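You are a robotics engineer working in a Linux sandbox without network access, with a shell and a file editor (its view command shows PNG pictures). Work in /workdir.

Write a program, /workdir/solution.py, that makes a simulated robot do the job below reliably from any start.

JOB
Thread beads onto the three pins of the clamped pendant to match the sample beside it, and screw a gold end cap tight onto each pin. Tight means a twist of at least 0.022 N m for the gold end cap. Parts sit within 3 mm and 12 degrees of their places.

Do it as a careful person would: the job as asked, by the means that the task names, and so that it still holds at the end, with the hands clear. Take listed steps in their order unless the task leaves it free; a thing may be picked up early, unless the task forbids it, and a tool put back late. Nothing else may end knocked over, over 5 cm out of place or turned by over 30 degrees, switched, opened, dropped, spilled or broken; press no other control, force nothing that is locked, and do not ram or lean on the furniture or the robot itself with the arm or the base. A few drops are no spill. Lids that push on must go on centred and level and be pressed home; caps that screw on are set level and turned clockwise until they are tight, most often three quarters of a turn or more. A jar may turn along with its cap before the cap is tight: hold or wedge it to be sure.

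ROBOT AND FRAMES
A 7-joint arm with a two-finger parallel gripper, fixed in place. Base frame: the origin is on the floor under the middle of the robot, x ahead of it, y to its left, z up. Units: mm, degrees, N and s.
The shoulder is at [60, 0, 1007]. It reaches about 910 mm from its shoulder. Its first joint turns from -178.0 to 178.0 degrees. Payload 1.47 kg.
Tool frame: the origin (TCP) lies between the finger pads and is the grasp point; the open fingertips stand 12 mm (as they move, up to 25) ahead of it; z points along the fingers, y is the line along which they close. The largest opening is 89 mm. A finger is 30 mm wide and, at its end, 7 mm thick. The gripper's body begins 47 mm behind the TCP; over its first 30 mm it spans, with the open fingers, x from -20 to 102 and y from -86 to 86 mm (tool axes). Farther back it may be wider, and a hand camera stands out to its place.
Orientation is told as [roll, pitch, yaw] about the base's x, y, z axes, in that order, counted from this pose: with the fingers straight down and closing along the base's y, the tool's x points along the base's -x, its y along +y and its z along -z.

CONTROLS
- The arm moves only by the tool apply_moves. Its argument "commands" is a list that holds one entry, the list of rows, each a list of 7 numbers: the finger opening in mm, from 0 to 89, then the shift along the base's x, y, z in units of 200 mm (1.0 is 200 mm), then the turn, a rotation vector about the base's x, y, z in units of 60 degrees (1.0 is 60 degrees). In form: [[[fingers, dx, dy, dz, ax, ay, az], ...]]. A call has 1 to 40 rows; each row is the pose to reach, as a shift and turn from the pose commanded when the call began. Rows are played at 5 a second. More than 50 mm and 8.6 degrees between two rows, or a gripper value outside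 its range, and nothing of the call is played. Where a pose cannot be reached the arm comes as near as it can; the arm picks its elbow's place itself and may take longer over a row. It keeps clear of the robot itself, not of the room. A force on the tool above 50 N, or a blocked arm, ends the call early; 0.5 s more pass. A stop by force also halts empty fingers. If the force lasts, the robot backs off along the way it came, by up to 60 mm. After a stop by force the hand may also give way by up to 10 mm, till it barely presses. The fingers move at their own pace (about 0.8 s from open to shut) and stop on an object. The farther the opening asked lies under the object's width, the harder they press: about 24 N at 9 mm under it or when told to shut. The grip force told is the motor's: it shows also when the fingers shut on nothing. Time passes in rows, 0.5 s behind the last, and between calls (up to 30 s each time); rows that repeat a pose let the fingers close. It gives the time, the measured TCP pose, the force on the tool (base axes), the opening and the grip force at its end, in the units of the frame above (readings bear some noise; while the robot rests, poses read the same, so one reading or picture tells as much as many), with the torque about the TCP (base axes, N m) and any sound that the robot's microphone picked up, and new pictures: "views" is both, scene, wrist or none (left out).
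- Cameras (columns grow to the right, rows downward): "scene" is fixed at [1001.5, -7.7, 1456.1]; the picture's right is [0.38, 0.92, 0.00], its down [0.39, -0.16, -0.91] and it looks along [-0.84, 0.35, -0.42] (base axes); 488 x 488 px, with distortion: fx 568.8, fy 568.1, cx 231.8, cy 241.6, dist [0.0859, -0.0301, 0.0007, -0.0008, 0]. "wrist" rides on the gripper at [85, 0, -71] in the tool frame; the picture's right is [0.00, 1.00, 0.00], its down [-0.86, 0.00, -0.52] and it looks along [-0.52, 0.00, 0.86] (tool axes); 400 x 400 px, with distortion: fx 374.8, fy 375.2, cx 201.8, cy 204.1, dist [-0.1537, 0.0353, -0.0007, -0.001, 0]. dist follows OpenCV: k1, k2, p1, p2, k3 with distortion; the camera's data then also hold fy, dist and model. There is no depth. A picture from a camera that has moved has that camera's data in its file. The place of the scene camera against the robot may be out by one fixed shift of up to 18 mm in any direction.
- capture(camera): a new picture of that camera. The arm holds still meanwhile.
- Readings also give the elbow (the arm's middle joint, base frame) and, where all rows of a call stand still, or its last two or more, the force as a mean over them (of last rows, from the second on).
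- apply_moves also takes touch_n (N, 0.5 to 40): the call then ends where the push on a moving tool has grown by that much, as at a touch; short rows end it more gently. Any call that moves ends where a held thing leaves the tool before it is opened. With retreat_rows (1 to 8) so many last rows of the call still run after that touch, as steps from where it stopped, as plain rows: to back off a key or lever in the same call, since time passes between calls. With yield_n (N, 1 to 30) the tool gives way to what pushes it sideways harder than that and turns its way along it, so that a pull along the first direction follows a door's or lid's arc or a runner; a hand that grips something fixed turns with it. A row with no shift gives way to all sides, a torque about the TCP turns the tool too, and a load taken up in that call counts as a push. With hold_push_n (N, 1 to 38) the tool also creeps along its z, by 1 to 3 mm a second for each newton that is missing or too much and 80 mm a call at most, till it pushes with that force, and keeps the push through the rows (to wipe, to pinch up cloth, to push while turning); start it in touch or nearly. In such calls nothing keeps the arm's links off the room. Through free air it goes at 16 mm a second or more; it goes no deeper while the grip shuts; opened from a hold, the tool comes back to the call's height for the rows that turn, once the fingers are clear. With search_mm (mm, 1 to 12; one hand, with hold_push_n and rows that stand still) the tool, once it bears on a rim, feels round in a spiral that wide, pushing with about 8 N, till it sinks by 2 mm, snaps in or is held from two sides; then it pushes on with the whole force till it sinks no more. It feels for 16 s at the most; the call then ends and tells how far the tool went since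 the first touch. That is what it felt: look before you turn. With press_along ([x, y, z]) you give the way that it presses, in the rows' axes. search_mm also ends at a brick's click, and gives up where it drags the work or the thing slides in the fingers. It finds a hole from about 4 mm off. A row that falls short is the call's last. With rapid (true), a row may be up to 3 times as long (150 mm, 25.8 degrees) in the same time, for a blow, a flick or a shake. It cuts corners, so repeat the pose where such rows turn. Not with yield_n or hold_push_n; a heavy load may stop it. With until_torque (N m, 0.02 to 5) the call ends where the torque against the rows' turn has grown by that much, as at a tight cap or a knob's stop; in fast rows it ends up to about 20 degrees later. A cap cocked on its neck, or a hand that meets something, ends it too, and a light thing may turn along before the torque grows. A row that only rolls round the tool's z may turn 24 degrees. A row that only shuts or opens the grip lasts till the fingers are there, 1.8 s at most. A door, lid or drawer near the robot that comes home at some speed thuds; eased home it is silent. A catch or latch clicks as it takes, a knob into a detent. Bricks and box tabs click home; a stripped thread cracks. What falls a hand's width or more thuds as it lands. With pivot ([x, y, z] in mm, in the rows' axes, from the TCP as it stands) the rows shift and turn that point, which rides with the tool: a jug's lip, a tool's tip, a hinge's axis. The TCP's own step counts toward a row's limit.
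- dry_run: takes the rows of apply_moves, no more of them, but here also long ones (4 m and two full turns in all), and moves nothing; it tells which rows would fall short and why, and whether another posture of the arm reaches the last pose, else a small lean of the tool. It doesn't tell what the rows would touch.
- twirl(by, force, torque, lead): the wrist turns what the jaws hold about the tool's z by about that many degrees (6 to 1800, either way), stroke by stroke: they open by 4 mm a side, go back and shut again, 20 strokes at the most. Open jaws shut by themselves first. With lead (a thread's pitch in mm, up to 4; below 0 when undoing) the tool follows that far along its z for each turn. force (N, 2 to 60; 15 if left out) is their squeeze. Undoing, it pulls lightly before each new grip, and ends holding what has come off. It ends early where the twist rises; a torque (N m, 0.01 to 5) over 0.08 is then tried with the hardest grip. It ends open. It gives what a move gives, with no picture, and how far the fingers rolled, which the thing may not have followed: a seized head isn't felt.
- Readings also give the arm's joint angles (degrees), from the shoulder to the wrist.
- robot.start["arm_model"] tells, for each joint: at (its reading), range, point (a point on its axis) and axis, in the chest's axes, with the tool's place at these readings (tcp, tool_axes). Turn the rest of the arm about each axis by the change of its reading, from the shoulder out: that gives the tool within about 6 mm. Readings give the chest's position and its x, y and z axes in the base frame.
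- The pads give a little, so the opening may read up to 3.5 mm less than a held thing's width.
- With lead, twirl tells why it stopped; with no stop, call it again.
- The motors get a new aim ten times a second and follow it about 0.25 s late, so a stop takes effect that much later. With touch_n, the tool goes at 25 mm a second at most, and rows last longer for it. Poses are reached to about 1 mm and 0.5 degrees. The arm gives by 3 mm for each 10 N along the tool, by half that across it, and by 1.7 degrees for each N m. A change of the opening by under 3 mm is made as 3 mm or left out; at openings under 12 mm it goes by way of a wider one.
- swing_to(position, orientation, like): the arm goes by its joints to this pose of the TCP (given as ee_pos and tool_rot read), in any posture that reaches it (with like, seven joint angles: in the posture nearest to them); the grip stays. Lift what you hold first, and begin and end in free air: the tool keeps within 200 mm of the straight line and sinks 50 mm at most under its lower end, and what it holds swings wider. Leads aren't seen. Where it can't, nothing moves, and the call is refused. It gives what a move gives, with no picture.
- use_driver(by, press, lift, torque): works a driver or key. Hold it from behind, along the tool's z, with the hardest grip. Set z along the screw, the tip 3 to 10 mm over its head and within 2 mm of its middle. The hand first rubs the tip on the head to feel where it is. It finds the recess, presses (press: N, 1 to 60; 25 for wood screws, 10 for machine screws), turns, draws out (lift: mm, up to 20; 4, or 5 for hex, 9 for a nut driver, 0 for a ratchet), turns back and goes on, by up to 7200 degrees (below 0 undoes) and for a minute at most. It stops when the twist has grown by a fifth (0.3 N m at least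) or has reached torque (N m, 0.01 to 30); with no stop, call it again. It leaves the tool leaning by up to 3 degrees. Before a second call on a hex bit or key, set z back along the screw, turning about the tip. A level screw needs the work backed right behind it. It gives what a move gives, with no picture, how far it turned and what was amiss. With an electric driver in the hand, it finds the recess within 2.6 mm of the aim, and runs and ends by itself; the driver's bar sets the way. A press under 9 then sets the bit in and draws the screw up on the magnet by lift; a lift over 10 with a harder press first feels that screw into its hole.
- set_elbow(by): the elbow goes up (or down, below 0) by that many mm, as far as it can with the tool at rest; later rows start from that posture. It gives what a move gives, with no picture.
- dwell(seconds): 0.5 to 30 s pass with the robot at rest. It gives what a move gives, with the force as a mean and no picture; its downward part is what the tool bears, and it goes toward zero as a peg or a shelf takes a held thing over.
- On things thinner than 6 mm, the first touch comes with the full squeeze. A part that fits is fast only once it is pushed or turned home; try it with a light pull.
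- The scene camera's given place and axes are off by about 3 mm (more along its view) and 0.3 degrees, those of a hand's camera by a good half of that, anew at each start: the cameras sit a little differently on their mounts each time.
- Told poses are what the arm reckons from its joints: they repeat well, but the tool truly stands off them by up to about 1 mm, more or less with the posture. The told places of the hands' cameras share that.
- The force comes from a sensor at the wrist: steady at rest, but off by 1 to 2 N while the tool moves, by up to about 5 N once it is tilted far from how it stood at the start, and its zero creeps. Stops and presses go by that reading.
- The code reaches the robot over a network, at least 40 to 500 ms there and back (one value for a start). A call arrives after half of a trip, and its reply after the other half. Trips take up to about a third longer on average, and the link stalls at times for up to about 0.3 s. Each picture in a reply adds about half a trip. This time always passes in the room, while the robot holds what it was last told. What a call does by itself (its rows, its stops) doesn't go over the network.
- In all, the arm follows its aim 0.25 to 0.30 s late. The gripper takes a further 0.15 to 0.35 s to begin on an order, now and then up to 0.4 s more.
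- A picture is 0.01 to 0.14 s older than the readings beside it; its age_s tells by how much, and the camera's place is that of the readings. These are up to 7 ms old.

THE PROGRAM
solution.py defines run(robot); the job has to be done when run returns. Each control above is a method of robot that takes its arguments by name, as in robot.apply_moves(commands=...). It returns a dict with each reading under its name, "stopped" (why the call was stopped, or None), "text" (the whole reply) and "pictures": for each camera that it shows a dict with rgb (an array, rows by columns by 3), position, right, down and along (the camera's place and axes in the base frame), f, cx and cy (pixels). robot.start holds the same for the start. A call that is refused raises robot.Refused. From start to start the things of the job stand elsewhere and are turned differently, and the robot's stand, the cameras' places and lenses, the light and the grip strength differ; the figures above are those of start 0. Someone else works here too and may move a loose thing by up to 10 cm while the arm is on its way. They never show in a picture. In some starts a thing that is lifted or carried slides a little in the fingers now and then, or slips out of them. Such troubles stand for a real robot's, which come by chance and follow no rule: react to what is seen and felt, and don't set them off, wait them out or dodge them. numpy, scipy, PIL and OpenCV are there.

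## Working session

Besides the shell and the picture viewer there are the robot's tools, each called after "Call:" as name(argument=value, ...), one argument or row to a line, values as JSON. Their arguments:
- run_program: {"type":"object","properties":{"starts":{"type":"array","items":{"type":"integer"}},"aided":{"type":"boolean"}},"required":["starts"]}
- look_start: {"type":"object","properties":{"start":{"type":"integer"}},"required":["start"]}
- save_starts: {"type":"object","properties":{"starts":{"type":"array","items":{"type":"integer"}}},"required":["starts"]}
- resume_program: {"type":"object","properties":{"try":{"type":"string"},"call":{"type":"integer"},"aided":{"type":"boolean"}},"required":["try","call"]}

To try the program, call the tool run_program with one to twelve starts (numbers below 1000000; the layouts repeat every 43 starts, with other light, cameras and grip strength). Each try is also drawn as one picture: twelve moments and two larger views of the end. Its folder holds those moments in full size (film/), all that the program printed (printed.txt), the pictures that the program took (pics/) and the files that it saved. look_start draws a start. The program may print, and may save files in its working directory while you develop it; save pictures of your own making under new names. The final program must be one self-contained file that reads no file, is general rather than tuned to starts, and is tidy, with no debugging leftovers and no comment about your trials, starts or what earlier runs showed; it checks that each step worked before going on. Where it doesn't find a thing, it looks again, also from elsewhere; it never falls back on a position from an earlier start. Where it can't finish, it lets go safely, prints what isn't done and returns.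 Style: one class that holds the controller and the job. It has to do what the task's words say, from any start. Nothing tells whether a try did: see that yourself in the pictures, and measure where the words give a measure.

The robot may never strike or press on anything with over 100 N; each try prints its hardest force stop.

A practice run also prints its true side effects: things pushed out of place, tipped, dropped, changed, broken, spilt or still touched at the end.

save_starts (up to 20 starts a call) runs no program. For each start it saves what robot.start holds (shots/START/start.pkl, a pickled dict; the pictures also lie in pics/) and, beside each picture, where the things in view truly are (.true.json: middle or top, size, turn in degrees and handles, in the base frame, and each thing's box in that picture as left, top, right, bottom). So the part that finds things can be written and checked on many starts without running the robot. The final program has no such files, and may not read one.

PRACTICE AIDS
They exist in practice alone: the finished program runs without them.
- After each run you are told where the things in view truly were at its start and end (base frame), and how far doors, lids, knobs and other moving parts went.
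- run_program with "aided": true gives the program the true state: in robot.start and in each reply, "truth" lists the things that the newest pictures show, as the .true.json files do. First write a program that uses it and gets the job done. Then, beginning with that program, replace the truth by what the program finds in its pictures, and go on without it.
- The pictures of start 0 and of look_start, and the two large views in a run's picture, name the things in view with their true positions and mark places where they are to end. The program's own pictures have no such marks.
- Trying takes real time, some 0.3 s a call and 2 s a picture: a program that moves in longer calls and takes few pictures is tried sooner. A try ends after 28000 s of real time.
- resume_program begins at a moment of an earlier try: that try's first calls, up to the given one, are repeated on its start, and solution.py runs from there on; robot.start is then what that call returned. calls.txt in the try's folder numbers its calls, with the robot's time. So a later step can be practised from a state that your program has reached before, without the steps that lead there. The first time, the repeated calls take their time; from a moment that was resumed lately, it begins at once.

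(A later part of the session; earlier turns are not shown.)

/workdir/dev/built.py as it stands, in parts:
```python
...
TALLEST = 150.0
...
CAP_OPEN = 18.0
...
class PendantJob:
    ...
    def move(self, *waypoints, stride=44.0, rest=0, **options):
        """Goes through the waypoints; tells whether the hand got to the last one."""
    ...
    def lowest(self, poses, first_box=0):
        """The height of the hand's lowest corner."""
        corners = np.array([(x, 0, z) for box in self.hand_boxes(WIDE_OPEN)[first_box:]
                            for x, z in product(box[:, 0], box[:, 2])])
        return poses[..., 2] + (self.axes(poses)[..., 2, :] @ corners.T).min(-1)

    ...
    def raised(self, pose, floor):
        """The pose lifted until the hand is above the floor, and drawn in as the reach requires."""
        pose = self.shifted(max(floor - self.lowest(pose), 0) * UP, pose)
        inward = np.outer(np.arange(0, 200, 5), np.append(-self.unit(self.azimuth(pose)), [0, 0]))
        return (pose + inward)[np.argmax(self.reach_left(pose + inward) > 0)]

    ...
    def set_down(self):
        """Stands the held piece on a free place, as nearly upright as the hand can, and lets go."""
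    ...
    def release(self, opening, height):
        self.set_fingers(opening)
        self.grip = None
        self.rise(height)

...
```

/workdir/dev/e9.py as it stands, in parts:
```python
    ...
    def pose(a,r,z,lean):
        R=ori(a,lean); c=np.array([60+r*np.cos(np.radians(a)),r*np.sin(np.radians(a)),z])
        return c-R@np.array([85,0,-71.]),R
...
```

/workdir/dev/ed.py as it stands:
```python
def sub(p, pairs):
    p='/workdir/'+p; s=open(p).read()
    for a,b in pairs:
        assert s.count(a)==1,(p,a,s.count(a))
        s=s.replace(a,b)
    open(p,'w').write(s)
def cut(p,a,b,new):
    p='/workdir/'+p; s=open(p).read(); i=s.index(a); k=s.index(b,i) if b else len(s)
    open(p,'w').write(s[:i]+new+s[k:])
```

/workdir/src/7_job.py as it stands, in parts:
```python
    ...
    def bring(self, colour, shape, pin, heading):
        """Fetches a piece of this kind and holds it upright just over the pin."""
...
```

```bash
cd /workdir; cat src/4_setup.py src/5_fit.py | head -c 29000
```

```text
    # ------------------------------------------------------------------ finding the work

    def look_down(self, places, heading, height):
        """Pictures from straight above these places, or from as near to them as the arm gets."""
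        poses = [self.holding_pose(np.append(place[:2], self.bench + height), CAMERA_PLACE, heading,
                                   CAMERA_TILT) for place in places]
        return [self.look(self.raised(pose, self.bench + TALLEST + 50), WIDE_OPEN) for pose in poses]

    def find_clamp(self):
        """Looks over the bench, first where the scene camera points, until the clamp shows."""
        scene = self.robot.start["pictures"]["scene"]
        place, along = np.array(scene["position"]), np.array(scene["along"])
        first = self.azimuth(place + along * (self.bench + TALLEST - place[2]) / along[2])
        circle = self.unit(np.arange(0.0, 360.0, 30.0))[:, :2]
        pattern = [("dark", 6, 35 * circle), ("plain", 3, 50 * circle),
                   ("gold", SEAT_HEIGHT - 2, [(x, 0) for x in (-34, -17, 0, 17, 34)])]
        for turn in (0, 40, -40, 80, -80, 120, -120):
            azimuth = np.clip(first + turn, -140, 140)
            self.swing_home(azimuth)
            outward, left = self.plan_axes(azimuth)
            middle = self.shoulder + 460 * outward
            views = self.look_down([middle + y * left for y in (-120, 0, 120)], azimuth, 420)
            self.balance_colours(views)
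            self.bench = self.measure_bench(views, middle)
            clamp = self.locate(views, pattern, middle)
            print("clamp", clamp, self.bench, self.cast)  #dbg
            if clamp.match > 0.55:
                self.outward = self.azimuth(clamp.place) + self.wrap(
                    clamp.turn + 90 - self.azimuth(clamp.place), 180)
                self.clamp = clamp
                self.add_fixture(clamp, CLAMP_BLOCKS)
                return
            self.bench = self.shoulder[2] - 70
        raise RuntimeError("the clamp was not found")

    def pin_strip(self, view, foot, heights, reach):
        """The picture on an upright strip through a pin, facing the camera: rows are heights."""
        across = self.unit(self.bearing(foot - view.place) + 90)
        offsets = np.arange(-reach, reach + 0.05, 0.1)
        points = foot + heights[:, None, None] * UP + offsets[:, None] * across
        return points, self.sample(view, view.rgb, points)[0], self.sample(view, view.chroma, points)[0]

    def sight_pin(self, view, foot, reach):
        """The direction of a pin's middle line in the camera's own axes."""
        points, rgb, chroma = self.pin_strip(view, foot, np.arange(14.0, 42.0, 0.7), reach)
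        middle = ndimage.gaussian_filter1d(self.tint(chroma, "gold").mean(0), 8)[30:-30].argmax() + 30
        near = slice(middle - 30, middle + 31)
        rgb = rgb[:, near]
        behind = np.linspace(rgb[:, :5].mean(1), rgb[:, -5:].mean(1), rgb.shape[1], axis=1)
        unlike = np.median(np.linalg.norm(rgb - behind, axis=2), axis=0)
        cover = np.clip(unlike / (0.4 * unlike.max() + 1e-6) - 0.4, 1e-6, 1)
        line = cover @ points[:, near].mean(0) / cover.sum()
        return view.axes @ (line - view.place)

    def measure_pins(self):
        """Places the three pins, and the camera on its mount, by sight and then by touch."""
        target = self.clamp.place + (SEAT_HEIGHT + 30) * UP
        for distance in (182, 200):
            poses = [self.viewing_pose(target, self.outward + turn, 0, distance, right)
                     for turn, right in ((-90, -65), (-90, 65), (0, 0), (90, -65), (90, 65))]
            views = [self.look(self.raised(pose, self.bench + TALLEST)) for pose in poses]
            self.measure_bias(views[:2] + views[3:])
            if not self.fit_pins(views):
                continue
            seen = self.pins[1].tip
            self.travel(self.holding_pose(seen + 7 * UP, [0, 11.5, FINGERTIP], self.outward + 90), 16)
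            touched = self.lower((14, 1.3))
            felt = self.pose[2] - FINGERTIP
            self.rise(20)
            print("felt", touched, seen, felt)  #dbg
            if touched:
                self.mount[2] += seen[2] - felt
                self.bench = self.clamp.place[2] = felt - MIDDLE_PIN_HEIGHT
                self.fixtures = self.fixtures[:0]
                if self.fit_pins(views):
                    self.clamp.place[:2], self.clamp.turn = self.pins[1].tip[:2], self.outward + 90
                    self.add_fixture(self.clamp, CLAMP_BLOCKS)
                    return
        raise RuntimeError("the pins could not be made out")

    def fit_pins(self, views):
        """Fits the pins and the camera's mount to the views; tells whether they agree."""
        feet = (self.clamp.place + SEAT_HEIGHT * UP
                + np.outer(PIN_PLACES, self.unit(self.outward + 90)))

        def misses(guess):
            gaps = []
            for view, seen in zip(views, sights):
                self.mount_camera(view, guess[:6])
                rays = self.unit(self.bearing(seen @ view.axes) + 90)[:, :2]
                gaps += list(np.sum((guess[6:].reshape(3, 2) - view.place[:2]) * rays, 1))
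            return np.concatenate([gaps, 0.1 * guess[:2], [10 * (guess[2] - self.mount[2])], guess[3:6]])

        mount = self.mount
        for view in views:
            self.mount_camera(view, mount)
        for reach in (11, 6, 4):
            sights = [np.array([self.sight_pin(view, foot, reach) for foot in feet]) for view in views]
            fit = least_squares(misses, np.append(mount, feet[:, :2]), loss="soft_l1", f_scale=0.2)
            mount, feet[:, :2] = fit.x[:6], fit.x[6:].reshape(3, 2)
            error = np.median(np.abs(misses(fit.x)[:-6]))
        print("pins", feet.ravel(), mount, error)  #dbg
        spacing = np.linalg.norm(np.diff(feet, axis=0), axis=1)
        if error > 0.4 or np.abs(spacing - np.diff(PIN_PLACES)).max() > 1.5:
            return False
        self.mount = mount
        self.outward += self.wrap(self.bearing(feet[2] - feet[0]) - 90 - self.outward)
        self.pins = [SimpleNamespace(tip=self.sight_tip(views, foot), top=foot[2], side=side,
                                     beads=[], capped=False)
                     for foot, side in zip(feet, (-90, 90, 90))]
        return True

    def sight_tip(self, views, foot):
        """Where a pin ends: up to there it differs from what lies to either side of it."""
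        heights, tips = np.arange(15.0, 95.0, 0.25), []
        for view in views:
            _, rgb, _ = self.pin_strip(view, foot, heights, 2.5)
            unlike = np.minimum(*(np.linalg.norm(rgb[:, 17:34] - rgb[:, [side]], axis=2).mean(1)
                                  for side in (0, -1)))
            tips.append(heights[np.cumsum(
                np.minimum(unlike / np.median(unlike[:80]), 0.8) - 0.4).argmax()])
        print("tips", foot[2] + np.array(tips))  #dbg
        return foot + np.median(tips) * UP

    def survey(self, number=0):
        """Looks down on the bench to both sides of the clamp; later rounds look from elsewhere."""
        outward, left = self.plan_axes(self.outward)
        ahead, aside = ((0, 0), (110, 60), (-70, -60))[number % 3]
        places = [self.clamp.place + ahead * outward + (aside + y) * left
                  for y in np.linspace(-330, 330, 6)]
        if np.linalg.norm(places[0] - self.pose[:3]) > np.linalg.norm(places[-1] - self.pose[:3]):
            places.reverse()
        return self.look_down(places, self.outward, 400)

    def find_sample(self):
        stand = [(x, y) for x in (-36, 0, 36) for y in (-22, 22)]
        around = [(x, y) for x in (-60, 0, 60) for y in (-45, 45)] + [(-60, 0), (60, 0)]
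        pattern = [("gold", height, [(x, 0)]) for x, height in zip(PIN_PLACES, (121, 142, 121))]
        pattern += [("dark", 42, stand), ("plain", 3, around)]
        views = []
        for number in range(3):
            views += self.survey(number)
            sample = self.locate(views, pattern, self.clamp.place)
            print("sample", sample)  #dbg
            if sample.match > 0.6:
                self.model = sample
                self.add_fixture(sample, SAMPLE_BLOCKS)
                self.enter_spots(views)
                self.overview = views
                return
        raise RuntimeError("the sample was not found")

    def in_sight(self, place, target, margin):
        """Whether the line from the target to a camera's place passes the clamp and the sample."""
        line = (place - target) / np.linalg.norm(place - target)
        along = (self.fixtures - target) @ line
        beside = np.linalg.norm(self.fixtures - target - np.outer(along, line), axis=1)
        return not np.any((along > 12) & (beside < margin))

    def enter_spots(self, views):
        """Adds the pieces that these views show to those known, by colour and rough place."""
        for view in views:
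            for spot in self.spot_pieces(view):
                if not self.in_sight(view.place, spot.place, 9):
                    continue
                known = [s for s in self.spots if np.linalg.norm(s.place[:2] - spot.place[:2]) < 13]
                if not known:
                    self.spots.append(spot)
                elif known[0].strength < spot.strength:
                    vars(known[0]).update(vars(spot))

    def free_to_look(self, poses):
        return ((self.reach_left(poses) > 0) & (self.lowest(poses) > self.bench + 30)
                & (self.clearance(poses, WIDE_OPEN, self.fixtures) > 12))

    def side_views(self, thing, angles, earlier=()):
        """Slanting pictures of a row of pins, from about these angles off its front or back."""
        target = thing.place + (SEAT_HEIGHT + 38) * UP
        poses = self.unwound([self.viewing_pose(target, heading, lean, distance, 0, down)
                              for heading in thing.turn + np.arange(0, 360, 9)
                              for distance in (178, 190, 205, 225)
                              for lean, down in ((-25, 20), (-12, 35), (0, 45))])
        poses = poses[self.free_to_look(poses)]
        sights = target - poses[:, :3] - self.axes(poses) @ CAMERA_PLACE
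        askew = self.wrap(self.bearing(sights) - thing.turn - 90, 180)
        views = list(earlier)
        for angle in angles:
            stale = sum(np.abs(self.wrap(self.bearing(sights) - self.bearing(target - view.place))) < 10
                        for view in views)
            cost = (1.5 * np.abs(askew - angle) + 3 * np.maximum(np.abs(askew) - 45, 0) + 40 * stale
                    + np.linalg.norm(sights, axis=1) / 2 - sights[:, 2] / 3
                    + np.abs(poses[:, 3:] - self.pose[3:]).sum(1) / 15)
            views.append(self.look(poses[cost.argmin()], WIDE_OPEN))
        return views

    def close_views(self, target, earlier):
        """Two near pictures of a place on the bench, one steep and one slanting, from a new side."""
        options = []
        for heading, lean, distance in product(self.outward + np.arange(-180, 180, 30),
                                               (0, -20, 20, 40), (160, 185, 215, 250, 300)):
            pair = self.unwound([self.viewing_pose(target, heading, lean, distance, -45, -45),
                                 self.viewing_pose(target, heading, lean, distance + 15, 35, 30)])
            stale = sum(abs(self.wrap(heading - view.pose[3])) < 50 for view in earlier)
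            options.append((4 * distance + 150 * stale + 6 * abs(lean) + abs(pair[0, 3] - self.pose[3]),
                            pair))
        options.sort(key=lambda option: option[0])
        for margin, (_, pair) in product((14, 7), options):
            if self.free_to_look(pair).all() and all(
                    self.in_sight(p[:3] + self.axes(p) @ CAMERA_PLACE, target, margin) for p in pair):
                return [self.look(pose, WIDE_OPEN) for pose in pair]
        return []

    # ------------------------------------------------------------------ telling pieces apart

    def outline_map(self, view, middle, colour=None):
        """Rays from a piece's middle across the line of sight, rated for where its colour ends."""
        distance = np.linalg.norm(middle - view.place)
        sight = (middle - view.place) / distance
        across = np.cross(view.axes[1], sight)
        across /= np.linalg.norm(across)
        plane = np.array([across, np.cross(sight, across)])
        chart = SimpleNamespace(view=view, middle=middle, sight=sight, rating=None,
                                rays=self.unit(RAY_ANGLES)[:, :2] @ plane,
                                normals=self.unit(NORMAL_ANGLES)[:, :2] @ plane - 7.5 / distance * sight)
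        if colour:
            points = middle + chart.rays[:, None] * RAY_STEPS[:, None]
            rgb, seen = self.sample(view, view.rgb, points)
            chroma = ndimage.gaussian_filter1d(self.sample(view, view.chroma, points)[0], 0.6, 0, mode="wrap")
            ground = np.median(chroma[:, RAY_STEPS > 13], axis=(0, 1))
            own = self.tint(chroma - np.clip(ground, -0.03, 0.03), colour) * seen
            gain = np.cumsum(own - 0.35, 1) * RAY_STEPS[1]
            gain -= gain.max(1, keepdims=True)
            edge = np.linalg.norm(ndimage.gaussian_filter1d(rgb, 1.0, 1, order=1), axis=2) * np.exp(gain / 0.7)
            chart.rating = edge / (edge.max(1, keepdims=True) + 0.3) + 0.1 * np.maximum(gain, -4)
        return chart

    def stances(self, guesses):
        """Middles, bore axes and the two directions across them, from rows of
        [x, y, z, bearing of the axis, its tilt, spin about it]."""
        tilt, spin = np.radians(guesses[:, 4:5]), np.radians(guesses[:, 5:6])
        ahead, left = self.unit(guesses[:, 3]), self.unit(guesses[:, 3] + 90)
        axis, down = ahead * np.sin(tilt) + UP * np.cos(tilt), ahead * np.cos(tilt) - UP * np.sin(tilt)
        return (guesses[:, :3], axis, down * np.cos(spin) + left * np.sin(spin),
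                left * np.cos(spin) - down * np.sin(spin))

    def extent(self, shape, guesses, directions):
        """How far each guessed piece reaches from its middle in each direction."""
        sides, outline = SHAPES[shape]
        along, flat, other = (v @ directions.T for v in self.stances(guesses)[1:])
        spread = np.hypot(flat, other)
        if sides:
            sector = 2 * np.pi / sides
            spread = spread * np.cos(np.arctan2(other, flat) % sector - sector / 2)
        return np.maximum.reduce([radius * spread + height * along for radius, height in outline])

    def outline_radii(self, shape, guesses, chart):
        support = (self.extent(shape, guesses, chart.normals)
                   + (guesses[:, :3] - chart.middle) @ chart.normals.T)
        nearness = (1 / np.maximum(support, 0.5)).astype(np.float32)
        return 1 / (nearness[:, NEAR_NORMALS] * NEAR_COSINES).max(2)

    def bore_match(self, shape, guesses, chart):
        """Above zero where the bore should show and is dark, below zero where it is not."""
        middle, axis, flat, other = self.stances(guesses)
        facing = axis @ -chart.sight
        end = middle + axis * np.sign(facing)[:, None] * (SHAPES[shape][1][-1][1] - BORE_SINK)
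        circle = self.unit(np.arange(0.0, 360.0, 36.0))
        spokes = circle[:, :1] * flat[:, None] + circle[:, 1:2] * other[:, None]
        radii = np.array([BORE_RADIUS - 0.6, BORE_RADIUS + 0.7, 4.0, 5.8])[:, None, None]
        light, _ = self.sample(chart.view, chart.view.light, end[:, None, None] + radii * spokes[:, None])
        contrast = np.tanh((light[:, 1] - light[:, 0]) / 0.5).mean(1) - 0.25
        if shape == "ribbed":
            # The metal bead's hollow end mirrors the dark above it, out to its bright rim.
            contrast = 0.5 * contrast + np.tanh((light[:, 3] - light[:, 2]) / 0.5).mean(1) + 0.1
        shows = np.clip((np.abs(facing) - 0.2) / 0.3, 0, 1)
        return contrast * shows * ((facing < 0) | (shape != "cap"))

    def edge_match(self, view, points, tangents):
        """About 1 where a sharp edge runs through a point along its tangent, less where none does."""
        run = self.project(view, points + 0.1 * tangents) - self.project(view, points)
        x, y = np.moveaxis(run / np.linalg.norm(run, axis=-1, keepdims=True), -1, 0)
        xx, xy, yy = np.moveaxis(self.sample(view, view.edges, points)[0], -1, 0)
        return xx + yy - 3 * (xx * x * x + 2 * xy * x * y + yy * y * y)

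    def outline_match(self, shape, guesses, chart):
        """For each guess and ray, how well the picture bears out the guessed outline."""
        radii = np.minimum(self.outline_radii(shape, guesses, chart), RAY_STEPS[-2])
        points = chart.middle + chart.rays * radii[..., None]
        marks = self.edge_match(chart.view, points, np.roll(points, 1, 1) - np.roll(points, -1, 1))
        if chart.rating is None:
            return marks
        part, whole = np.modf(radii / RAY_STEPS[1])
        ray, whole = np.arange(len(chart.rays)), whole.astype(int)
        return 0.5 * marks + 0.7 * (chart.rating[ray, whole] * (1 - part) + chart.rating[ray, whole + 1] * part)

    def match(self, shape, guesses, charts):
        """How well each guessed piece explains the pictures; about 1 when it fits."""
        return np.mean([self.outline_match(shape, guesses, chart).mean(1)
                        + 0.4 * self.bore_match(shape, guesses, chart) for chart in charts], 0)

    def maximise(self, rate, least, most, size=48, rounds=45):
        """Differential evolution within the bounds: the best guess and its rating."""
        flock = self.random.uniform(least, most, (6 * size, len(least)))
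        marks = rate(flock)
        kept = np.argsort(-marks)[:size]
        flock, marks = flock[kept], marks[kept]
        for _ in range(rounds):
            leader = flock[np.argsort(-marks)[self.random.integers(size // 5, size=size)]]
            one, other = flock[self.random.integers(size, size=(2, size))]
            pace = self.random.uniform(0.4, 0.9, (size, 1))
            trial = np.clip(flock + pace * (leader - flock + one - other), least, most)
            trial_marks = rate(trial)
            better = trial_marks > marks
            flock[better], marks[better] = trial[better], trial_marks[better]
        return flock[marks.argmax()], marks.max()

    def resting(self, shape, guesses):
        """The same guesses, with the height counted to the middle instead of the lowest point."""
        return guesses + self.extent(shape, guesses, -UP[None]) * [0, 0, 1, 0, 0, 0]

    def shapes_of(self, colour):
        """The shapes that come in this colour: only caps are gold, and ribbed beads are silver."""
        if colour == "gold":
            return ["cap"]
        return ["barrel", "round", "cube", "hexagonal"] + ["ribbed"] * (colour == "pale")

    def fit_shapes(self, spot, views):
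        """Fits every shape, standing, leaning and lying, to a spot in near views; best first."""
        charts = [self.outline_map(view, spot.place, spot.colour) for view in views]

        def rate(guesses):
            off_level = np.abs(np.abs(guesses[:, 2] - self.bench - BOARD / 2) - BOARD / 2)
            return self.match(shape, self.resting(shape, guesses), charts) - 0.03 * off_level ** 2

        fits = []
        for shape in self.shapes_of(spot.colour):
            spin = 360 / SHAPES[shape][0] if SHAPES[shape][0] else 0
            ranges = [("standing", (0, 0, 0), (BOARD, 0, 0, spin), 0.0),
                      ("leaning", (0, 21, 0), (0, 360, 40, spin), 0.08)]
            ranges += [("lying", (bearing - 10, 90, 0), (BOARD, bearing + 100, 90, 0), 0.03)
                       for bearing in range(0, 360 if shape == "cap" else 180, 90)]
            for stance, least, (step, *most), doubt in ranges:
                guess, mark = self.maximise(rate, [*(spot.place[:2] - 5), self.bench - 1.5, *least],
                                            [*(spot.place[:2] + 5), self.bench + step + 1.5, *most])
                fits.append(SimpleNamespace(
                    shape=shape, stance=stance, spot=spot, views=views, mark=mark - doubt,
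                    ground=guess[2], guess=self.resting(shape, guess[None])[0]))
        return sorted(fits, key=lambda fit: -fit.mark)

    def refit(self, piece, view, middle, slack):
        """Fits a known piece near a pose, within a slack for each number of its guess."""
        chart = self.outline_map(view, middle[:3], piece.spot.colour)
        return self.maximise(lambda g: self.match(piece.shape, g, [chart]),
                             middle - slack, middle + slack, 32, 25)

    def inspect(self, spot):
        """Looks closely at a spot until it is clear what lies there and how; None if nothing."""
        views = []
        for _ in range(3):
            fresh = self.close_views(spot.place, views)
            if not fresh:
                break
            again = [s.place for s in self.spot_pieces(fresh[0]) if s.colour == spot.colour
                     and np.linalg.norm(s.place - spot.place) < 22]
            if again and not views:
                spot.place = again[0]
            views += fresh
            best, *others = self.fit_shapes(spot, views)
            rival = next(fit for fit in others if (fit.shape, fit.stance) != (best.shape, best.stance)
                         or abs(self.wrap(fit.guess[3] - best.guess[3], 180)) > 40)
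            print("inspect", spot.colour, spot.place, best.shape, best.stance, best.guess, round(best.ground - self.bench, 1), round(best.mark, 2), "|", rival.shape, rival.stance, round(rival.mark, 2))  #dbg
            if best.mark < 0.35:
                break
            spot.place, spot.shape = best.guess[:3], best.shape
            if best.mark > rival.mark + 0.05 or len(views) == 6:
                return best
        self.forget(spot)
        return None

    def forget(self, spot):
        self.spots = [other for other in self.spots if other is not spot]

    def find_piece(self, colour, shape):
        """A fresh fit of a piece of this kind; looks over the bench again where none is known."""
        for number in range(5):
            if number == 3:
                self.spots = [spot for spot in self.spots if spot.colour != colour]
            if number:
                self.enter_spots(self.survey(number - 1))
            for _ in range(8):
                spots = [s for s in self.spots if s.colour == colour and s.shape in (None, shape)]
                if not spots:
                    break
                spot = min(spots, key=lambda s: (s.shape is None, s.strength < 0.56,
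                                                 np.linalg.norm(s.place - self.pose[:3])))
                piece = self.inspect(spot)
                if piece is not None and piece.shape == shape:
                    return piece
                if piece is None and spot.strength > 0.56:
                    self.enter_spots(self.look_down([spot.place], self.outward, 330))
        raise RuntimeError(f"no {colour} {shape} piece was found")

    # ------------------------------------------------------------------ reading a row of beads

    def place_sample(self, views):
        """Sets the sample's place and turn exactly, by its three gold caps."""
        golds = [cv2.GaussianBlur(self.feature(view, "gold"), (0, 0), 1.5) for view in views]
        heights = np.outer([pin.tip[2] - self.bench + 1 for pin in self.pins], UP)
        across, up = (v.ravel() for v in np.meshgrid([-8, -4.5, 0, 4.5, 8], [-4, 0, 3, 10]))
        inside = (np.abs(across) < 6) & (up < 7)

        def places(guesses):
            return (self.model.place + guesses[:, None] * [1, 1, 0] + heights
                    + np.array(PIN_PLACES)[:, None] * self.unit(self.model.turn + guesses[:, 2:]))

        def rate(guesses):
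            caps, total = places(guesses), 0
            for view, gold in zip(views, golds):
                right = self.unit(self.bearing(self.model.place - view.place) + 90)
                tint, _ = self.sample(view, gold, caps[:, :, None] + np.outer(across, right) + np.outer(up, UP))
                total += tint[..., inside].mean((1, 2)) - tint[..., ~inside].mean((1, 2))
            return total / len(views)

        guess, _ = self.maximise(rate, [-12, -12, -20], [12, 12, 20])
        tops = []
        for cap in places(guess[None])[0]:
            charts = [self.outline_map(view, cap, "gold") for view in views]
            middle, slack = np.append(cap, [0, 0, 0]), np.array([4, 4, 0, 0, 0, 0])
            tops.append(self.maximise(lambda g: self.match("cap", g, charts),
                                      middle - slack, middle + slack)[0][:2])
        self.model.place[:2], self.model.turn = np.mean(tops, 0), self.bearing(tops[2] - tops[0])
        print("placed", self.model.place, self.model.turn, np.linalg.norm(np.diff(tops, axis=0), axis=1))  #dbg

    def near_side(self, view, foot):
        """Points on the side of a threaded bead that faces the camera, given its lower end."""
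        toward, right = self.plan_axes(self.bearing(view.place - foot))
        across, up = np.meshgrid(np.linspace(-4, 4, 17), [2.5, 4.0, 5.5])
        return foot + 6.5 * toward + across[..., None] * right + up[..., None] * UP

    def threaded_match(self, shape, guesses, charts):
        """How well the lower outline and the upright edges of a threaded bead show."""
        sides, (radius, half) = SHAPES[shape][0], SHAPES[shape][1][-1]
        total = 0
        for chart in charts:
            shown = chart.rays[:, 2] / chart.rays[:, 2].max() < np.sin(np.arctan((2 * half - 6) / 7))
            total += self.outline_match(shape, guesses, chart)[:, shown].mean(1)
            if sides:
                corners = self.unit(guesses[:, 3:4] + guesses[:, 5:6] + (np.arange(sides) + 0.5) * 360 / sides)
                points = (guesses[:, None, None, :3] + (radius + 0.9) * corners[:, :, None]
                          + np.outer([-3, -1, 1, 3], UP))
                facing = corners @ -chart.sight > 0.55
                total += 0.25 * ((self.edge_match(chart.view, points, UP).mean(2) - 0.12) * facing).sum(1)
        return total / len(charts)

    def read_bead(self, views, foot, turn):
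        """The bead whose lower end is at this point, with its lead over the next likeliest shape."""
        patches = [(view, self.near_side(view, foot)) for view in views]
        chroma = np.array([self.sample(view, view.chroma, points)[0] for view, points in patches])
        light = np.array([self.sample(view, view.light, points)[0] for view, points in patches])
        tints = {c: self.tint(chroma, c).mean() for c in COLOURS if c not in ("pale", "gold")}
        colour = max(tints, key=tints.get) if max(tints.values()) > 0.3 else "pale"
        stripes = np.median(np.abs(np.diff(light, axis=2)))
        print("  tints", round(max(tints.values()), 2), round(stripes, 3), end=" ")  #dbg
        if colour == "pale" and stripes > 0.045:
            return SimpleNamespace(colour=colour, shape="ribbed", spin=0, lead=1, middle=foot + 4.5 * UP)
        charts = [self.outline_map(view, foot + 3 * UP) for view in views]
        fits = []
        for shape in ("barrel", "round", "cube", "hexagonal"):
            sides, half = SHAPES[shape][0], SHAPES[shape][1][-1][1]
            middle = np.array([*(foot + half * UP), turn, 0, 90])
            slack = np.array([1.1, 1.1, 1.4, 0, 0, 180 / sides if sides else 0])
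            guess, mark = self.maximise(lambda g: self.threaded_match(shape, g, charts),
                                        middle - slack, middle + slack, 32, 25)
            fits.append(SimpleNamespace(colour=colour, shape=shape, spin=guess[5] - 90, mark=mark,
                                        middle=guess[:3]))
        best, *others = sorted(fits, key=lambda fit: -fit.mark)
        best.lead = best.mark - others[0].mark
        print(colour, best.shape, round(best.spin), others[0].shape[:3], round(best.mark, 2), round(best.lead, 2), best.middle - foot - SHAPES[best.shape][1][-1][1] * UP)  #dbg
        return best

    def read_stack(self, views, foot, top, turn):
        """The beads on one pin, from the bottom up."""
        beads = []
        while foot[2] < top - 5:
            beads.append(self.read_bead(views, foot, turn))
            half = SHAPES[beads[-1].shape][1][-1][1]
            foot = np.append(foot[:2], (foot[2] + half + beads[-1].middle[2]) / 2 + half + 0.1)
        return beads

    def read_sample(self):
        views = self.side_views(self.model, (-35, 0, 35))
        views = self.side_views(self.model, (25, 10, -20), views)
        self.place_sample(views)
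        self.fixtures = self.fixtures[:0]
        self.add_fixture(self.clamp, CLAMP_BLOCKS)
        self.add_fixture(self.model, SAMPLE_BLOCKS)
        turn = self.outward + 90 + self.wrap(self.model.turn - self.outward - 90, 180)
        for pin, along in zip(self.pins, PIN_PLACES)
```

```bash
cd /workdir; cat src/4_setup.py src/5_fit.py | tail -c +29001; cat src/6_pick.py
```

```text
:
            foot = self.model.place + along * self.unit(turn) + (SEAT_HEIGHT + 1.2) * UP
            pin.wanted = self.read_stack(views, foot, pin.tip[2] - 6, turn)
        outer = [("pink", "barrel"), ("teal", "cube"), ("pale", "round")]  #dbg
        middle = [("pale", "ribbed"), ("purple", "hexagonal"), ("pink", "round"), ("blue", "barrel"), ("pale", "cube")]  #dbg
        for pin, wanted in zip(self.pins, (outer, middle, outer)):  #dbg
            if [(b.colour, b.shape) for b in pin.wanted] != wanted: print("MISREAD"); pin.wanted = [SimpleNamespace(colour=c, shape=s, spin=15 * (s == "hexagonal")) for c, s in wanted]  #dbg

    # ------------------------------------------------------------------ picking up and setting down

    def roughness(self, views, points):
        """How surely an edge or another thing is at each point on the bench, from 0 to 1."""
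        maps = []
        for view in views:
            edge = np.clip((ndimage.gaussian_gradient_magnitude(view.light, 1.0) - 0.015) / 0.03, 0, 0.5)
            rough = ndimage.maximum_filter(np.maximum(edge, 1 - self.feature(view, "plain")), 3)
            values, seen = self.sample(view, rough, points)
            maps.append(np.where(seen, values, 1.01))
        return np.min(maps, 0)

    def rough_under(self, piece, poses, openings):
        """How surely the open fingertips would come down on an edge or on another thing."""
        x, y = (v.ravel() for v in np.meshgrid(np.arange(-16.0, 17.0, 2.0), np.linspace(-1, 1, 21)))
        tips = np.stack(np.broadcast_arrays(x, y * (openings[:, None] / 2 + 8), FINGERTIP), -1)
        under = poses[:, None, :3] + tips @ self.axes(poses).transpose(0, 2, 1)
        under[..., 2] = piece.ground
        beside = np.linalg.norm(under - piece.guess[:3], axis=2) > 15
        return np.sort(self.roughness(piece.views, under) * beside, 1)[:, -12:].mean(1)

    def other_pieces(self, piece):
        """Points on the tops of the other pieces."""
        rim = 8 * self.unit(np.arange(0.0, 360.0, 60.0))
        tops = [np.append(s.place[:2], self.bench + 14) + rim for s in self.spots if s is not piece.spot]
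        return np.reshape(tops, (-1, 3))

    def grip_options(self, piece):
        """Hand poses round a piece, and which of them close on the corners of its sides."""
        bearing, spin, sides = piece.guess[3], piece.guess[5], SHAPES[piece.shape][0]
        if piece.stance == "standing":
            bearing, turns = bearing + spin + 90, np.arange(0.0, 360.0, 15.0)
        else:
            turns, sides = np.arange(0.0, 360.0, 90.0), 0
        turn, lean, ahead = (v.ravel() for v in np.meshgrid(
            turns, [0, -7, -12, -20, -30, 10, 20, 30, 40], np.arange(-10.5, 10.6, 1.5)))
        heading = bearing + turn
        poses = np.column_stack([piece.guess[:3] + ahead[:, None] * self.unit(heading), heading, lean])
        poses[:, :3] -= FINGERTIP * self.axes(poses)[..., 2]
        gap = {"standing": np.where(lean == 0, 2.0, 1.0), "lying": 1.0, "leaning": BOARD + 1.0}
        poses[:, 2] += piece.ground + gap[piece.stance] - self.lowest(poses)
        return self.unwound(poses), (turn * sides % 360 > 0)

    def plan_grip(self, piece):
        """The best grip: one from which the piece can be threaded, else one to stand it up or shift it."""
        middle, axis = (v[0] for v in self.stances(piece.guess[None])[:2])
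        standing, cap = piece.stance == "standing", piece.shape == "cap"
        poses, askew = self.grip_options(piece)
        tools, lean = self.axes(poses), poses[:, 4]
        local, bore = np.einsum("nij,ni->nj", tools, middle - poses[:, :3]), axis @ tools
        endwise = np.abs(bore[:, 1]) > 0.2
        upright_lean = self.wrap(np.degrees(np.arctan2(bore[:, 0], -bore[:, 2])) - 15, 360 if cap else 180) + 15
        upright_lean = np.where(endwise, lean, upright_lean)
        set_lean = np.clip(upright_lean, -20, 50)
        set_poses = poses * [0, 0, 0, 1, 0] + np.outer(set_lean, [0, 0, 0, 0, 1])
        fall = (np.sum(self.axes(set_poses)[:, 2] * local, 1) - self.lowest(set_poses)
                - np.where(standing | endwise, middle[2] - piece.ground, 8.5))
        off_middle = np.abs(local[:, 0])
        direct = standing & (lean == 0) & (off_middle < (3.1 if cap else 6.1)) & ~askew
        opening = 2 * self.extent(piece.shape, piece.guess[None], tools[:, :, 1])[0] + 9

        cost = np.where(direct, 2 * off_middle, 100 + np.abs(lean) / 2 + off_middle)
        cost += 8 * np.maximum(np.abs(upright_lean - set_lean) - 20, 0) + 25 * np.maximum(fall, 0)
        cost += 60 * askew + 220 * endwise + 40 * np.maximum(off_middle - 11, 0)
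        cost += 60 * np.maximum(local[:, 2] - FINGERTIP + (-0.5 if SHAPES[piece.shape][0] else 2.0), 0)
        cost += 30 * np.maximum(5 - np.minimum(self.reach_left(poses),
                                               self.reach_left(self.shifted(25 * UP, poses))), 0)
        cost += 30 * np.maximum(self.bench + 24 - self.lowest(poses, 2), 0)
        cost += np.abs(poses[:, 3] - self.pose[3]) / 30
        cost += sum(70 * (np.abs(self.wrap(poses[:, 3] - tried, 180)) < 25) for tried in piece.spot.tried)
        cost += 80 * self.rough_under(piece, poses, opening)

        others = self.other_pieces(piece)
        near = self.fixtures[np.linalg.norm(self.fixtures[:, :2] - middle[:2], axis=1) < 220]
        best, least = None, 900.0
        for k in np.argsort(cost):
            if cost[k] > least:
                break
            room = self.clearance(self.withdrawn(poses[k], np.arange(0, 130, 12)), opening[k], near).min()
            total = (cost[k] + 20 * max(8 - room, 0)
                     + 25 * max(6 - self.clearance(poses[[k]], opening[k], others)[0], 0))
            if room > 0 and total < least:
                best, least = k, total
                best_room = room  #dbg
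        if best is None:
            raise RuntimeError(f"the {piece.spot.colour} {piece.shape} piece cannot be gripped")
        print("grip", poses[best], local[best], direct[best], round(upright_lean[best]), "end" * int(endwise[best]), round(least), "room", round(best_room, 1), round(self.rough_under(piece, poses[[best]], opening[[best]])[0], 2))  #dbg
        for entry in self.withdrawn(poses[best], np.arange(HOVER, 130, 15)):
            above = entry + np.outer(np.arange(0, TALLEST, 12), [0, 0, 1, 0, 0])
            if not lean[best] or self.clearance(above, opening[best], near).min() > 8:
                break
        print("entry", entry)  #dbg
        return SimpleNamespace(piece=piece, pose=poses[best], entry=entry, opening=opening[best],
                               local=local[best], direct=direct[best], set_lean=set_lean[best])

    def holds(self):
        return self.opening < 10 < self.width

    def pick_up(self, grip):
        """Takes the piece if it still lies as it was seen; tells whether it is in the hand."""
        if not self.travel(grip.entry, grip.opening):
            grip.piece.spot.tried.append(grip.pose[3])
            return False
        if (self.move(self.withdrawn(grip.pose, HOVER), stride=25, rest=1, views="wrist")
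                and self.lies_still(grip.piece, self.picture())):
            self.close_on(grip)
        self.move(grip.entry, stride=25)
        return self.grip is not None

    def lies_still(self, piece, view):
        guess, mark = self.refit(piece, view, piece.guess, np.array([3, 3, 0, 0, 0, 0]))
        print("hover", guess[:2] - piece.guess[:2], round(mark, 2))  #dbg
        return mark > 0.3 and np.linalg.norm(guess[:2] - piece.guess[:2]) < 2.8

    def close_on(self, grip):
        """Lowers the open fingers round the piece and shuts them; opens again if it is not caught."""
        piece, along = grip.piece, self.axes(grip.pose)[:, 2]
        piece.spot.tried.append(grip.pose[3])
        if self.lower(((grip.pose[:3] - self.pose[:3]) @ along - 6, 4), (6, 2), touch=4, along=along):
            if self.pose[2] > grip.pose[2] + 4.5:
                return
            self.move(self.shifted(1.3 * UP))
        self.set_fingers(0)
        grip.local = (piece.guess[:3] - self.pose[:3]) @ self.axes(self.pose) * [1, 0, 1]
        grip.width = self.width  #dbg
        print("gripped", grip.local, self.width)  #dbg
        if self.holds():
            self.forget(piece.spot)
            self.grip = grip
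        else:
            self.set_fingers(grip.opening)

    def free_place(self, grip):
        """The hand's pose over a flat, empty and handy place near by, to set the held piece down."""
        grid = self.level_grid(self.clamp.place, 340, 5, self.bench + 2)
        rough = ndimage.maximum_filter(self.roughness(self.overview, grid), 13)
        places, rough = grid[::3, ::3].reshape(-1, 3), rough[::3, ::3].ravel()
        near = np.vstack([self.fixtures, self.other_pieces(grip.piece)])
        room = np.linalg.norm(places[:, None, :2] - near[:, :2], axis=2).min(1)
        clamp = np.linalg.norm(places - self.clamp.place, axis=1)
        radius = np.linalg.norm(places[:, :2] - self.shoulder[:2], axis=1)
        cost = (500 * rough + 10 * np.maximum(45 - room, 0) + 5 * np.maximum(125 - clamp, 0)
                + 5 * np.maximum(np.abs(radius - 460) - 120, 0)
                + np.linalg.norm(places[:, :2] - self.pose[:2], axis=1) / 4)
        for place in places[np.argsort(cost)[:200]]:
            poses = self.unwound([
                self.holding_pose(place + 7 * UP, grip.local, self.azimuth(place) + turn, grip.set_lean)
                for turn in (0, 30, -30, 60, -60, 90, -90)])
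            fine = ((self.clearance(poses, 30, self.fixtures) > 15) & (self.reach_left(poses) > 20)
                    & (self.clearance(poses, 30, near) > 3))
            if fine.any():
                return poses[fine][np.abs(poses[fine, 3] - self.pose[3]).argmin()]
        raise RuntimeError("there is no free place on the bench")

    def set_down(self):
        """Stands the held piece on a free place, as nearly upright as the hand can, and lets go."""
        grip = self.grip
        pose = self.free_place(grip)
        self.travel(self.shifted(18 * UP, pose))
        if self.holds():
            self.lower((self.pose[2] - pose[2] - 8, 4), (18, 1.6))
            place = self.pose[:3] + self.axes(self.pose) @ grip.local
            print("set down", place, self.lowest(self.pose) - self.bench)  #dbg
            self.spots.append(SimpleNamespace(place=place, colour=grip.piece.spot.colour, strength=1.0,
                                              shape=grip.piece.shape, tried=[]))
        self.release(grip.opening, 25)

    def release(self, opening, height):
        self.set_fingers(opening)
        self.grip = None
        self.rise(height)
```

```bash
cd /workdir; cat src/7_job.py src/run.txt; cat dev/build.sh dev/hook.py dev/r2.py dev/ed.py
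```

```text
    # ------------------------------------------------------------------ threading and capping

    def sits_true(self, grip, view):
        """Whether the held piece shows where it was gripped; a small shift is allowed for."""
        tool = self.axes(view.pose)
        middle = view.pose[:3] + tool @ grip.local
        sight = (middle - view.place) / np.linalg.norm(middle - view.place)
        across = np.cross(tool[:, 1], sight)
        steps = np.arange(-24.0, 24.0, 0.1)
        points = middle + steps[:, None] * across + np.linspace(-1.5, 1.5, 5)[:, None, None] * tool[:, 1]
        strip = np.log(self.sample(view, view.rgb, points)[0] + 12)
        edge = np.linalg.norm(ndimage.gaussian_filter1d(strip, 3, 1, order=1), axis=2).mean(0)
        rough = np.tanh(edge / 0.015)
        edge = np.tanh(edge / 0.03) * (0.5 + 0.5 * edge / ndimage.maximum_filter1d(edge + 1e-6, 15))
        stance = np.array([[*middle, view.pose[3], 0, 90]])
        ends = self.extent(grip.piece.shape, stance, np.outer([1, -1], across) - 0.07 * sight)[0] * [1, -1]
        shifts = np.arange(-10.0, 10.0, 0.1)
        marks = -0.03 * np.abs(shifts)
        for end in ends:
            beyond = shifts[:, None] + end + np.sign(end) * np.arange(1.5, 4.0, 0.5)
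            marks += np.interp(shifts + end, steps, edge) - np.interp(beyond, steps, rough).mean(1)
        shift = shifts[marks.argmax()]
        print("in hand", grip.piece.shape, round(shift, 1), round(marks.max(), 2), round(marks[np.abs(shifts - shift) > 2].max(), 2), round(self.width - grip.width, 1))  #dbg
        if abs(shift) > 3.0:
            return False
        grip.local = grip.local + shift * np.array([0.8, 0.0, 0.3])
        return True

    def bring(self, colour, shape, pin, heading):
        """Fetches a piece of this kind and holds it upright just over the pin."""
        height = SHAPES[shape][1][-1][1]
        for _ in range(14):
            grip = self.plan_grip(self.find_piece(colour, shape))
            if not self.pick_up(grip):
                continue
            if grip.direct:
                over = self.holding_pose(pin.tip + (height + 5) * UP, grip.local, heading)
                view = self.look(self.shifted(12 * UP - 48 * self.unit(self.outward), over))
                if self.holds() and self.sits_true(grip, view):
                    over = self.holding_pose(pin.tip + (height + 5) * UP, grip.local, heading)
                    if self.move(self.shifted(12 * UP, over), over, stride=25, rest=1) and self.holds():
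                        return
            if self.holds():
                self.set_down()
            else:
                print("lost")  #dbg
                self.release(WIDE_OPEN, 10)
        raise RuntimeError(f"the {colour} {shape} piece could not be brought to its pin")

    def underside(self):
        """The height of the held piece's lower end."""
        return self.pose[2] - self.grip.local[2] - SHAPES[self.grip.piece.shape][1][-1][1]

    def feel_for_pin(self):
        self.send([self.pose] * 3, hold_push_n=4, search_mm=3)

    def back_off(self, pin):
        """Takes the held piece off the pin and back to the bench."""
        self.rise(pin.tip[2] + 15 - self.lowest(self.pose))
        if self.holds():
            self.set_down()
        else:
            self.release(WIDE_OPEN, 10)

    def thread_bead(self, bead, pin):
        """Slides one bead down the pin until it is felt to rest on what is there."""
        colour, shape = bead.colour, bead.shape
        # Only at the tall middle pin is there room for the hand to stand askew to the row.
        room = 45 if pin is self.pins[1] else 5
        heading = self.outward + pin.side + np.clip(bead.spin, -room, room)
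        for _ in range(4):
            self.bring(colour, shape, pin, heading)
            for _ in range(3):
                drop = self.underside() - pin.top
                entry = self.underside() - pin.tip[2] + 7
                self.lower((entry, 2), (drop - max(entry, 0) - 5, 4.5), (9, 2), touch=5)
                print("down to", round(self.underside() - pin.tip[2], 1), round(self.underside() - pin.top, 1), self.width)  #dbg
                if not self.holds() or self.underside() < pin.top + 5:
                    break
                self.feel_for_pin()
                print("searched", round(self.underside() - pin.tip[2], 1), self.pose[:2] + (self.axes(self.pose) @ self.grip.local)[:2] - pin.tip[:2])  #dbg
            if self.holds() and self.underside() < pin.tip[2] - 9:
                pin.top += 2 * SHAPES[shape][1][-1][1] + 0.2
                pin.beads.append((colour, shape))
                self.release(self.width + 7, pin.tip[2] + 8 - self.lowest(self.pose))
                return
            self.back_off(pin)
        raise RuntimeError(f"the {colour} {shape} bead would not go onto its pin")

    def turn(self, angle, step, local=(0.0, 0.0, 0.0), sink=0.0, **options):
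        """Rolls the hand about the upright through a point in tool axes; tells how far clockwise."""
        start = planned = self.pose * [1, 1, 1, 1, 0]
        centre = start[:3] + self.axes(start) @ local
        parts = np.linspace(0, 1, int(abs(angle) / step) + 2)[1:]
        for chunk in np.array_split(parts, int(abs(angle) / 150) + 1):
            poses = [self.holding_pose(centre - sink * part * UP, local, start[3] + part * angle)
                     for part in chunk]
            self.aim_at(planned)
            planned = poses[-1]
            if self.send(poses, **options)["stopped"]:
                break
        return start[3] - self.pose[3]

    def start_cap(self, pin):
        """Sets the held cap on the pin and gives it a first turn; tells whether it has caught."""
        self.lower((self.underside() - pin.tip[2] + 7, 1.3), touch=4)
        print("cap down to", round(self.underside() - pin.tip[2], 1))  #dbg
        if self.holds() and self.underside() > pin.tip[2] - 2:
            self.feel_for_pin()
            print("searched", round(self.underside() - pin.tip[2], 1), self.pose[:2] + (self.axes(self.pose) @ self.grip.local)[:2] - pin.tip[:2])  #dbg
        if not self.holds():
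            return False
        self.turn(self.azimuth(self.pose) - STROKE - self.pose[3], 8, self.grip.local * [1, 0, 0], 1.0,
                  until_torque=0.05)
        seated = self.pose.copy()
        caught = not self.move(self.shifted(4 * UP), stride=1.3, touch_n=3) or bool(self.reply["stopped"])
        print("caught", caught, self.pose[2] - seated[2])  #dbg
        return caught and self.holds()

    def regrip_cap(self, axis, heading):
        """Opens the fingers a little, turns back to this heading and takes the cap again."""
        self.set_fingers(CAP_OPEN, 0)
        if np.linalg.norm(self.pose[:3] - axis) > 1.0:
            self.send([[*axis, self.pose[3], 0]] * 2)
        self.turn(heading - self.pose[3], 23)
        self.set_fingers(CAP_SQUEEZE, 0)

    def screw_cap(self, pin):
        """Screws a cap on, stroke by stroke, until a second grip meets the same firm stop."""
        for _ in range(4):
            self.bring("gold", "cap", pin, self.outward + 90)
            if self.start_cap(pin):
                break
            self.back_off(pin)
        else:
            raise RuntimeError("an end cap would not catch on its pin")
        axis = np.append(pin.tip[:2], pin.tip[2] + FINGERTIP - 2.5)
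        azimuth, firm = self.azimuth(axis), False
        for _ in range(12):
            if firm:
                self.regrip_cap(axis, self.pose[3] + (70 if self.pose[3] < azimuth else -70))
                self.turn(-30, 4, until_torque=CAP_TORQUE)
            else:
                self.regrip_cap(axis, azimuth + STROKE)
                self.turn(-2 * STROKE, 20, until_torque=CAP_TORQUE)
            print("stroke", firm, self.pose, self.reply["wrist_torque"], self.reply["gripper_force"], self.width)  #dbg
            if not self.holds():
                break
            pin.capped, firm = firm and bool(self.reply["stopped"]), bool(self.reply["stopped"])
            if pin.capped:
                break
        self.release(CAP_OPEN, 45)
        if not pin.capped:
            raise RuntimeError("an end cap did not come tight")

    # ------------------------------------------------------------------ the job

    def work(self):
        self.find_clamp()
        self.measure_pins()
        self.find_sample()
        self.read_sample()
        # The outer pins come first, while there is most room beside the tall middle one.
        order = [self.pins[k] for k in (0, 2, 1)]
        for pin in order:
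            for bead in pin.wanted:
                self.thread_bead(bead, pin)
        for pin in order:
            self.screw_cap(pin)

    def run(self):
        """Does the job; where that fails, lets go safely and tells what is left."""
        try:
            self.work()
            print("Done: all beads are threaded and the three end caps are tight.")
        except (RuntimeError, self.robot.Refused) as trouble:
            print(f"Not finished: {trouble}.")
            for number, pin in enumerate(self.pins, 1):
                print(f"Pin {number}: {len(pin.beads)} beads on, cap {'' if pin.capped else 'not '}tight.")
            if self.grip is not None:
                self.set_down()
        self.move(self.raised(self.pose, self.bench + TALLEST + 60))


def run(robot):
    PendantJob(robot).run()
#!/bin/bash
# build.sh runner.py  -> development solution.py ;  build.sh final -> clean solution.py
cd /workdir
if [ "$1" = final ]; then cat src/*.py src/run.txt | grep -v '#dbg' > solution.py
else cat src/*.py dev/hook.py dev/$1 > solution.py; fi
python -m py_compile solution.py && wc -l solution.py


class Tap:
    """Development wrapper: keeps every picture and a short line for every call."""
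    def __init__(s, robot):
        import pickle
        s.r, s.start, s.Refused, s.pics, s.tag, s.n = robot, robot.start, robot.Refused, [], '', 0
        s.truth, s.most, s.longest, s.t0 = None, 600, 1100, robot.start['clock']
        s.f = open('calls.log', 'w', buffering=1)
        s.pk = open('views.pkl', 'wb')
        np.set_printoptions(suppress=True, linewidth=200, precision=2)
        global print
        print = s.say
    def say(s, *a, end='\n'):
        s.f.write('# ' + ' '.join(str(x) for x in a) + end)
    def keep(s, picture, pose, opening):
        import pickle, sys
        fr = sys._getframe(3); names = []
        if fr.f_code.co_name == 'look': fr = fr.f_back
        while fr and fr.f_code.co_name != 'run':
            names.append(fr.f_code.co_name); fr = fr.f_back
        pickle.dump(dict(picture=picture, pose=np.array(pose), opening=opening, tag=names, call=s.n, truth=s.truth, state=dict(bias=s.job.bias.copy(), mount=s.job.mount.copy(), cast=s.job.cast, bench=s.job.bench)), s.pk); s.pk.flush()
        s.pics.append(0); s.say('view', len(s.pics) - 1, names[:2])
    def __getattr__(s, name):
        def call(**kw):
            if s.n > s.most or s.job.reply['clock'] - s.t0 > s.longest: raise KeyboardInterrupt('watchdog')
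            d = getattr(s.r, name)(**kw); s.n += 1
            o = {k: v for k, v in kw.items() if k not in ('commands', 'views')}
            if 'ee_pos' in d:
                extra = ' '.join(l for l in d['text'].split('\n') if ':' not in l or l.split(':')[0] not in ('clock','ee_pos','tool_rot','contact_force','wrist_torque','gripper_width','gripper_force','joint angles','elbow','chest position','chest axes'))
                if 'joints allow' in extra: extra = extra[:extra.index('joints allow')] + extra[extra.index('joints allow'):].partition(']')[2]
                s.f.write(f"{s.n} {name[:5]} {len(kw['commands'][0]) if 'commands' in kw else ''} {o or ''} t={d['clock']} p={d['ee_pos']} r={d['tool_rot']} F={d['contact_force']} T={d['wrist_torque']} w={d['gripper_width']}/{d['gripper_force']} j={[round(x) for x in d['joint angles']]} e={round(d['elbow'][2])} {(d['stopped'] or '')[:90]} {extra.replace(d['stopped'] or '~', '')[:200]}\n")
                s.truth = d.get('truth') or s.truth
                for t in (d.get('truth') or []) if d.get('pictures') else []:
                    if 'centre' in t and t['name'].endswith(('bead', 'cap')):
                        R = (Rotation.from_euler('xyz', d['tool_rot'], degrees=True) * Rotation.from_quat([0, 1, 0, 0])).as_matrix()
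                        l = (np.array(t['centre']) - d['ee_pos']) @ R
                        if np.linalg.norm(l[:2]) < 16: s.f.write(f"#T {t['name']} {t['centre']} local {l.round(1)} yaw {t['yaw']} tilt {t['tilt']}\n")
            else:
                s.f.write(f"{s.n} {name} {d.get('text','')[:300] if name!='capture' else ''}\n")
            return d
        return call


def run(robot):
    import builtins
    j = PendantJob(Tap(robot))
    j.robot.job = j
    try: j.run()
    except KeyboardInterrupt: builtins.print('WATCHDOG')
    finally: builtins.print([l.strip() for l in open('calls.log') if l.startswith(('# Done', '# Not', '# Pin'))], j.reply['clock'])
def sub(p, pairs):
    p='/workdir/'+p; s=open(p).read()
    for a,b in pairs:
        assert s.count(a)==1,(p,a,s.count(a))
        s=s.replace(a,b)
    open(p,'w').write(s)
def cut(p,a,b,new):
    p='/workdir/'+p; s=open(p).read(); i=s.index(a); k=s.index(b,i) if b else len(s)
    open(p,'w').write(s[:i]+new+s[k:])
```

```bash
cd /workdir/dev && cat > e40.py <<'EOF'
from ed import *
cut('src/7_job.py', '        shift = shifts[marks.argmax()]\n', '    def bring(', '''        slight = np.where(np.abs(shifts) <= 3.0, marks, -9.0)
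        print("in hand", grip.piece.shape, round(shifts[marks.argmax()], 1), round(marks.max(), 2), round(shifts[slight.argmax()], 1), round(slight.max(), 2), round(self.width - grip.width, 1))  #dbg
        if slight.max() > 0.5:
            grip.local = grip.local + shifts[slight.argmax()] * np.array([0.8, 0.0, 0.3])
        return marks.max() < slight.max() + 0.3

''')
sub('src/7_job.py', [('''            raise RuntimeError("an end cap would not catch on its pin")
''','''            raise RuntimeError("an end cap would not catch on its pin")
        self.grip = None
'''),
('''    def run(self):''','''    def let_go(self):
        """Leaves what is held on its pin, or else on the bench, and lifts the hand clear."""
        if any(np.linalg.norm(self.pose[:2] - pin.tip[:2]) < 10
               and self.lowest(self.pose) < pin.tip[2] for pin in self.pins):
            self.release(CAP_OPEN + 4, 60)
        elif self.grip is not None:
            self.set_down()
        self.move(self.raised(self.pose, self.bench + TALLEST + 60))

    def run(self):'''),
('''            if self.grip is not None:
                self.set_down()
        self.move(self.raised(self.pose, self.bench + TALLEST + 60))
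''','''        try:
            self.let_go()
        except (RuntimeError, self.robot.Refused) as trouble:
            print(f"The hand could not be cleared: {trouble}.")
''')])
sub('dev/hook.py', [('None, 600, 1100,', 'None, 800, 1700,')])
EOF
python e40.py && cd .. && dev/build.sh r2.py
```

```text
1423 solution.py
```

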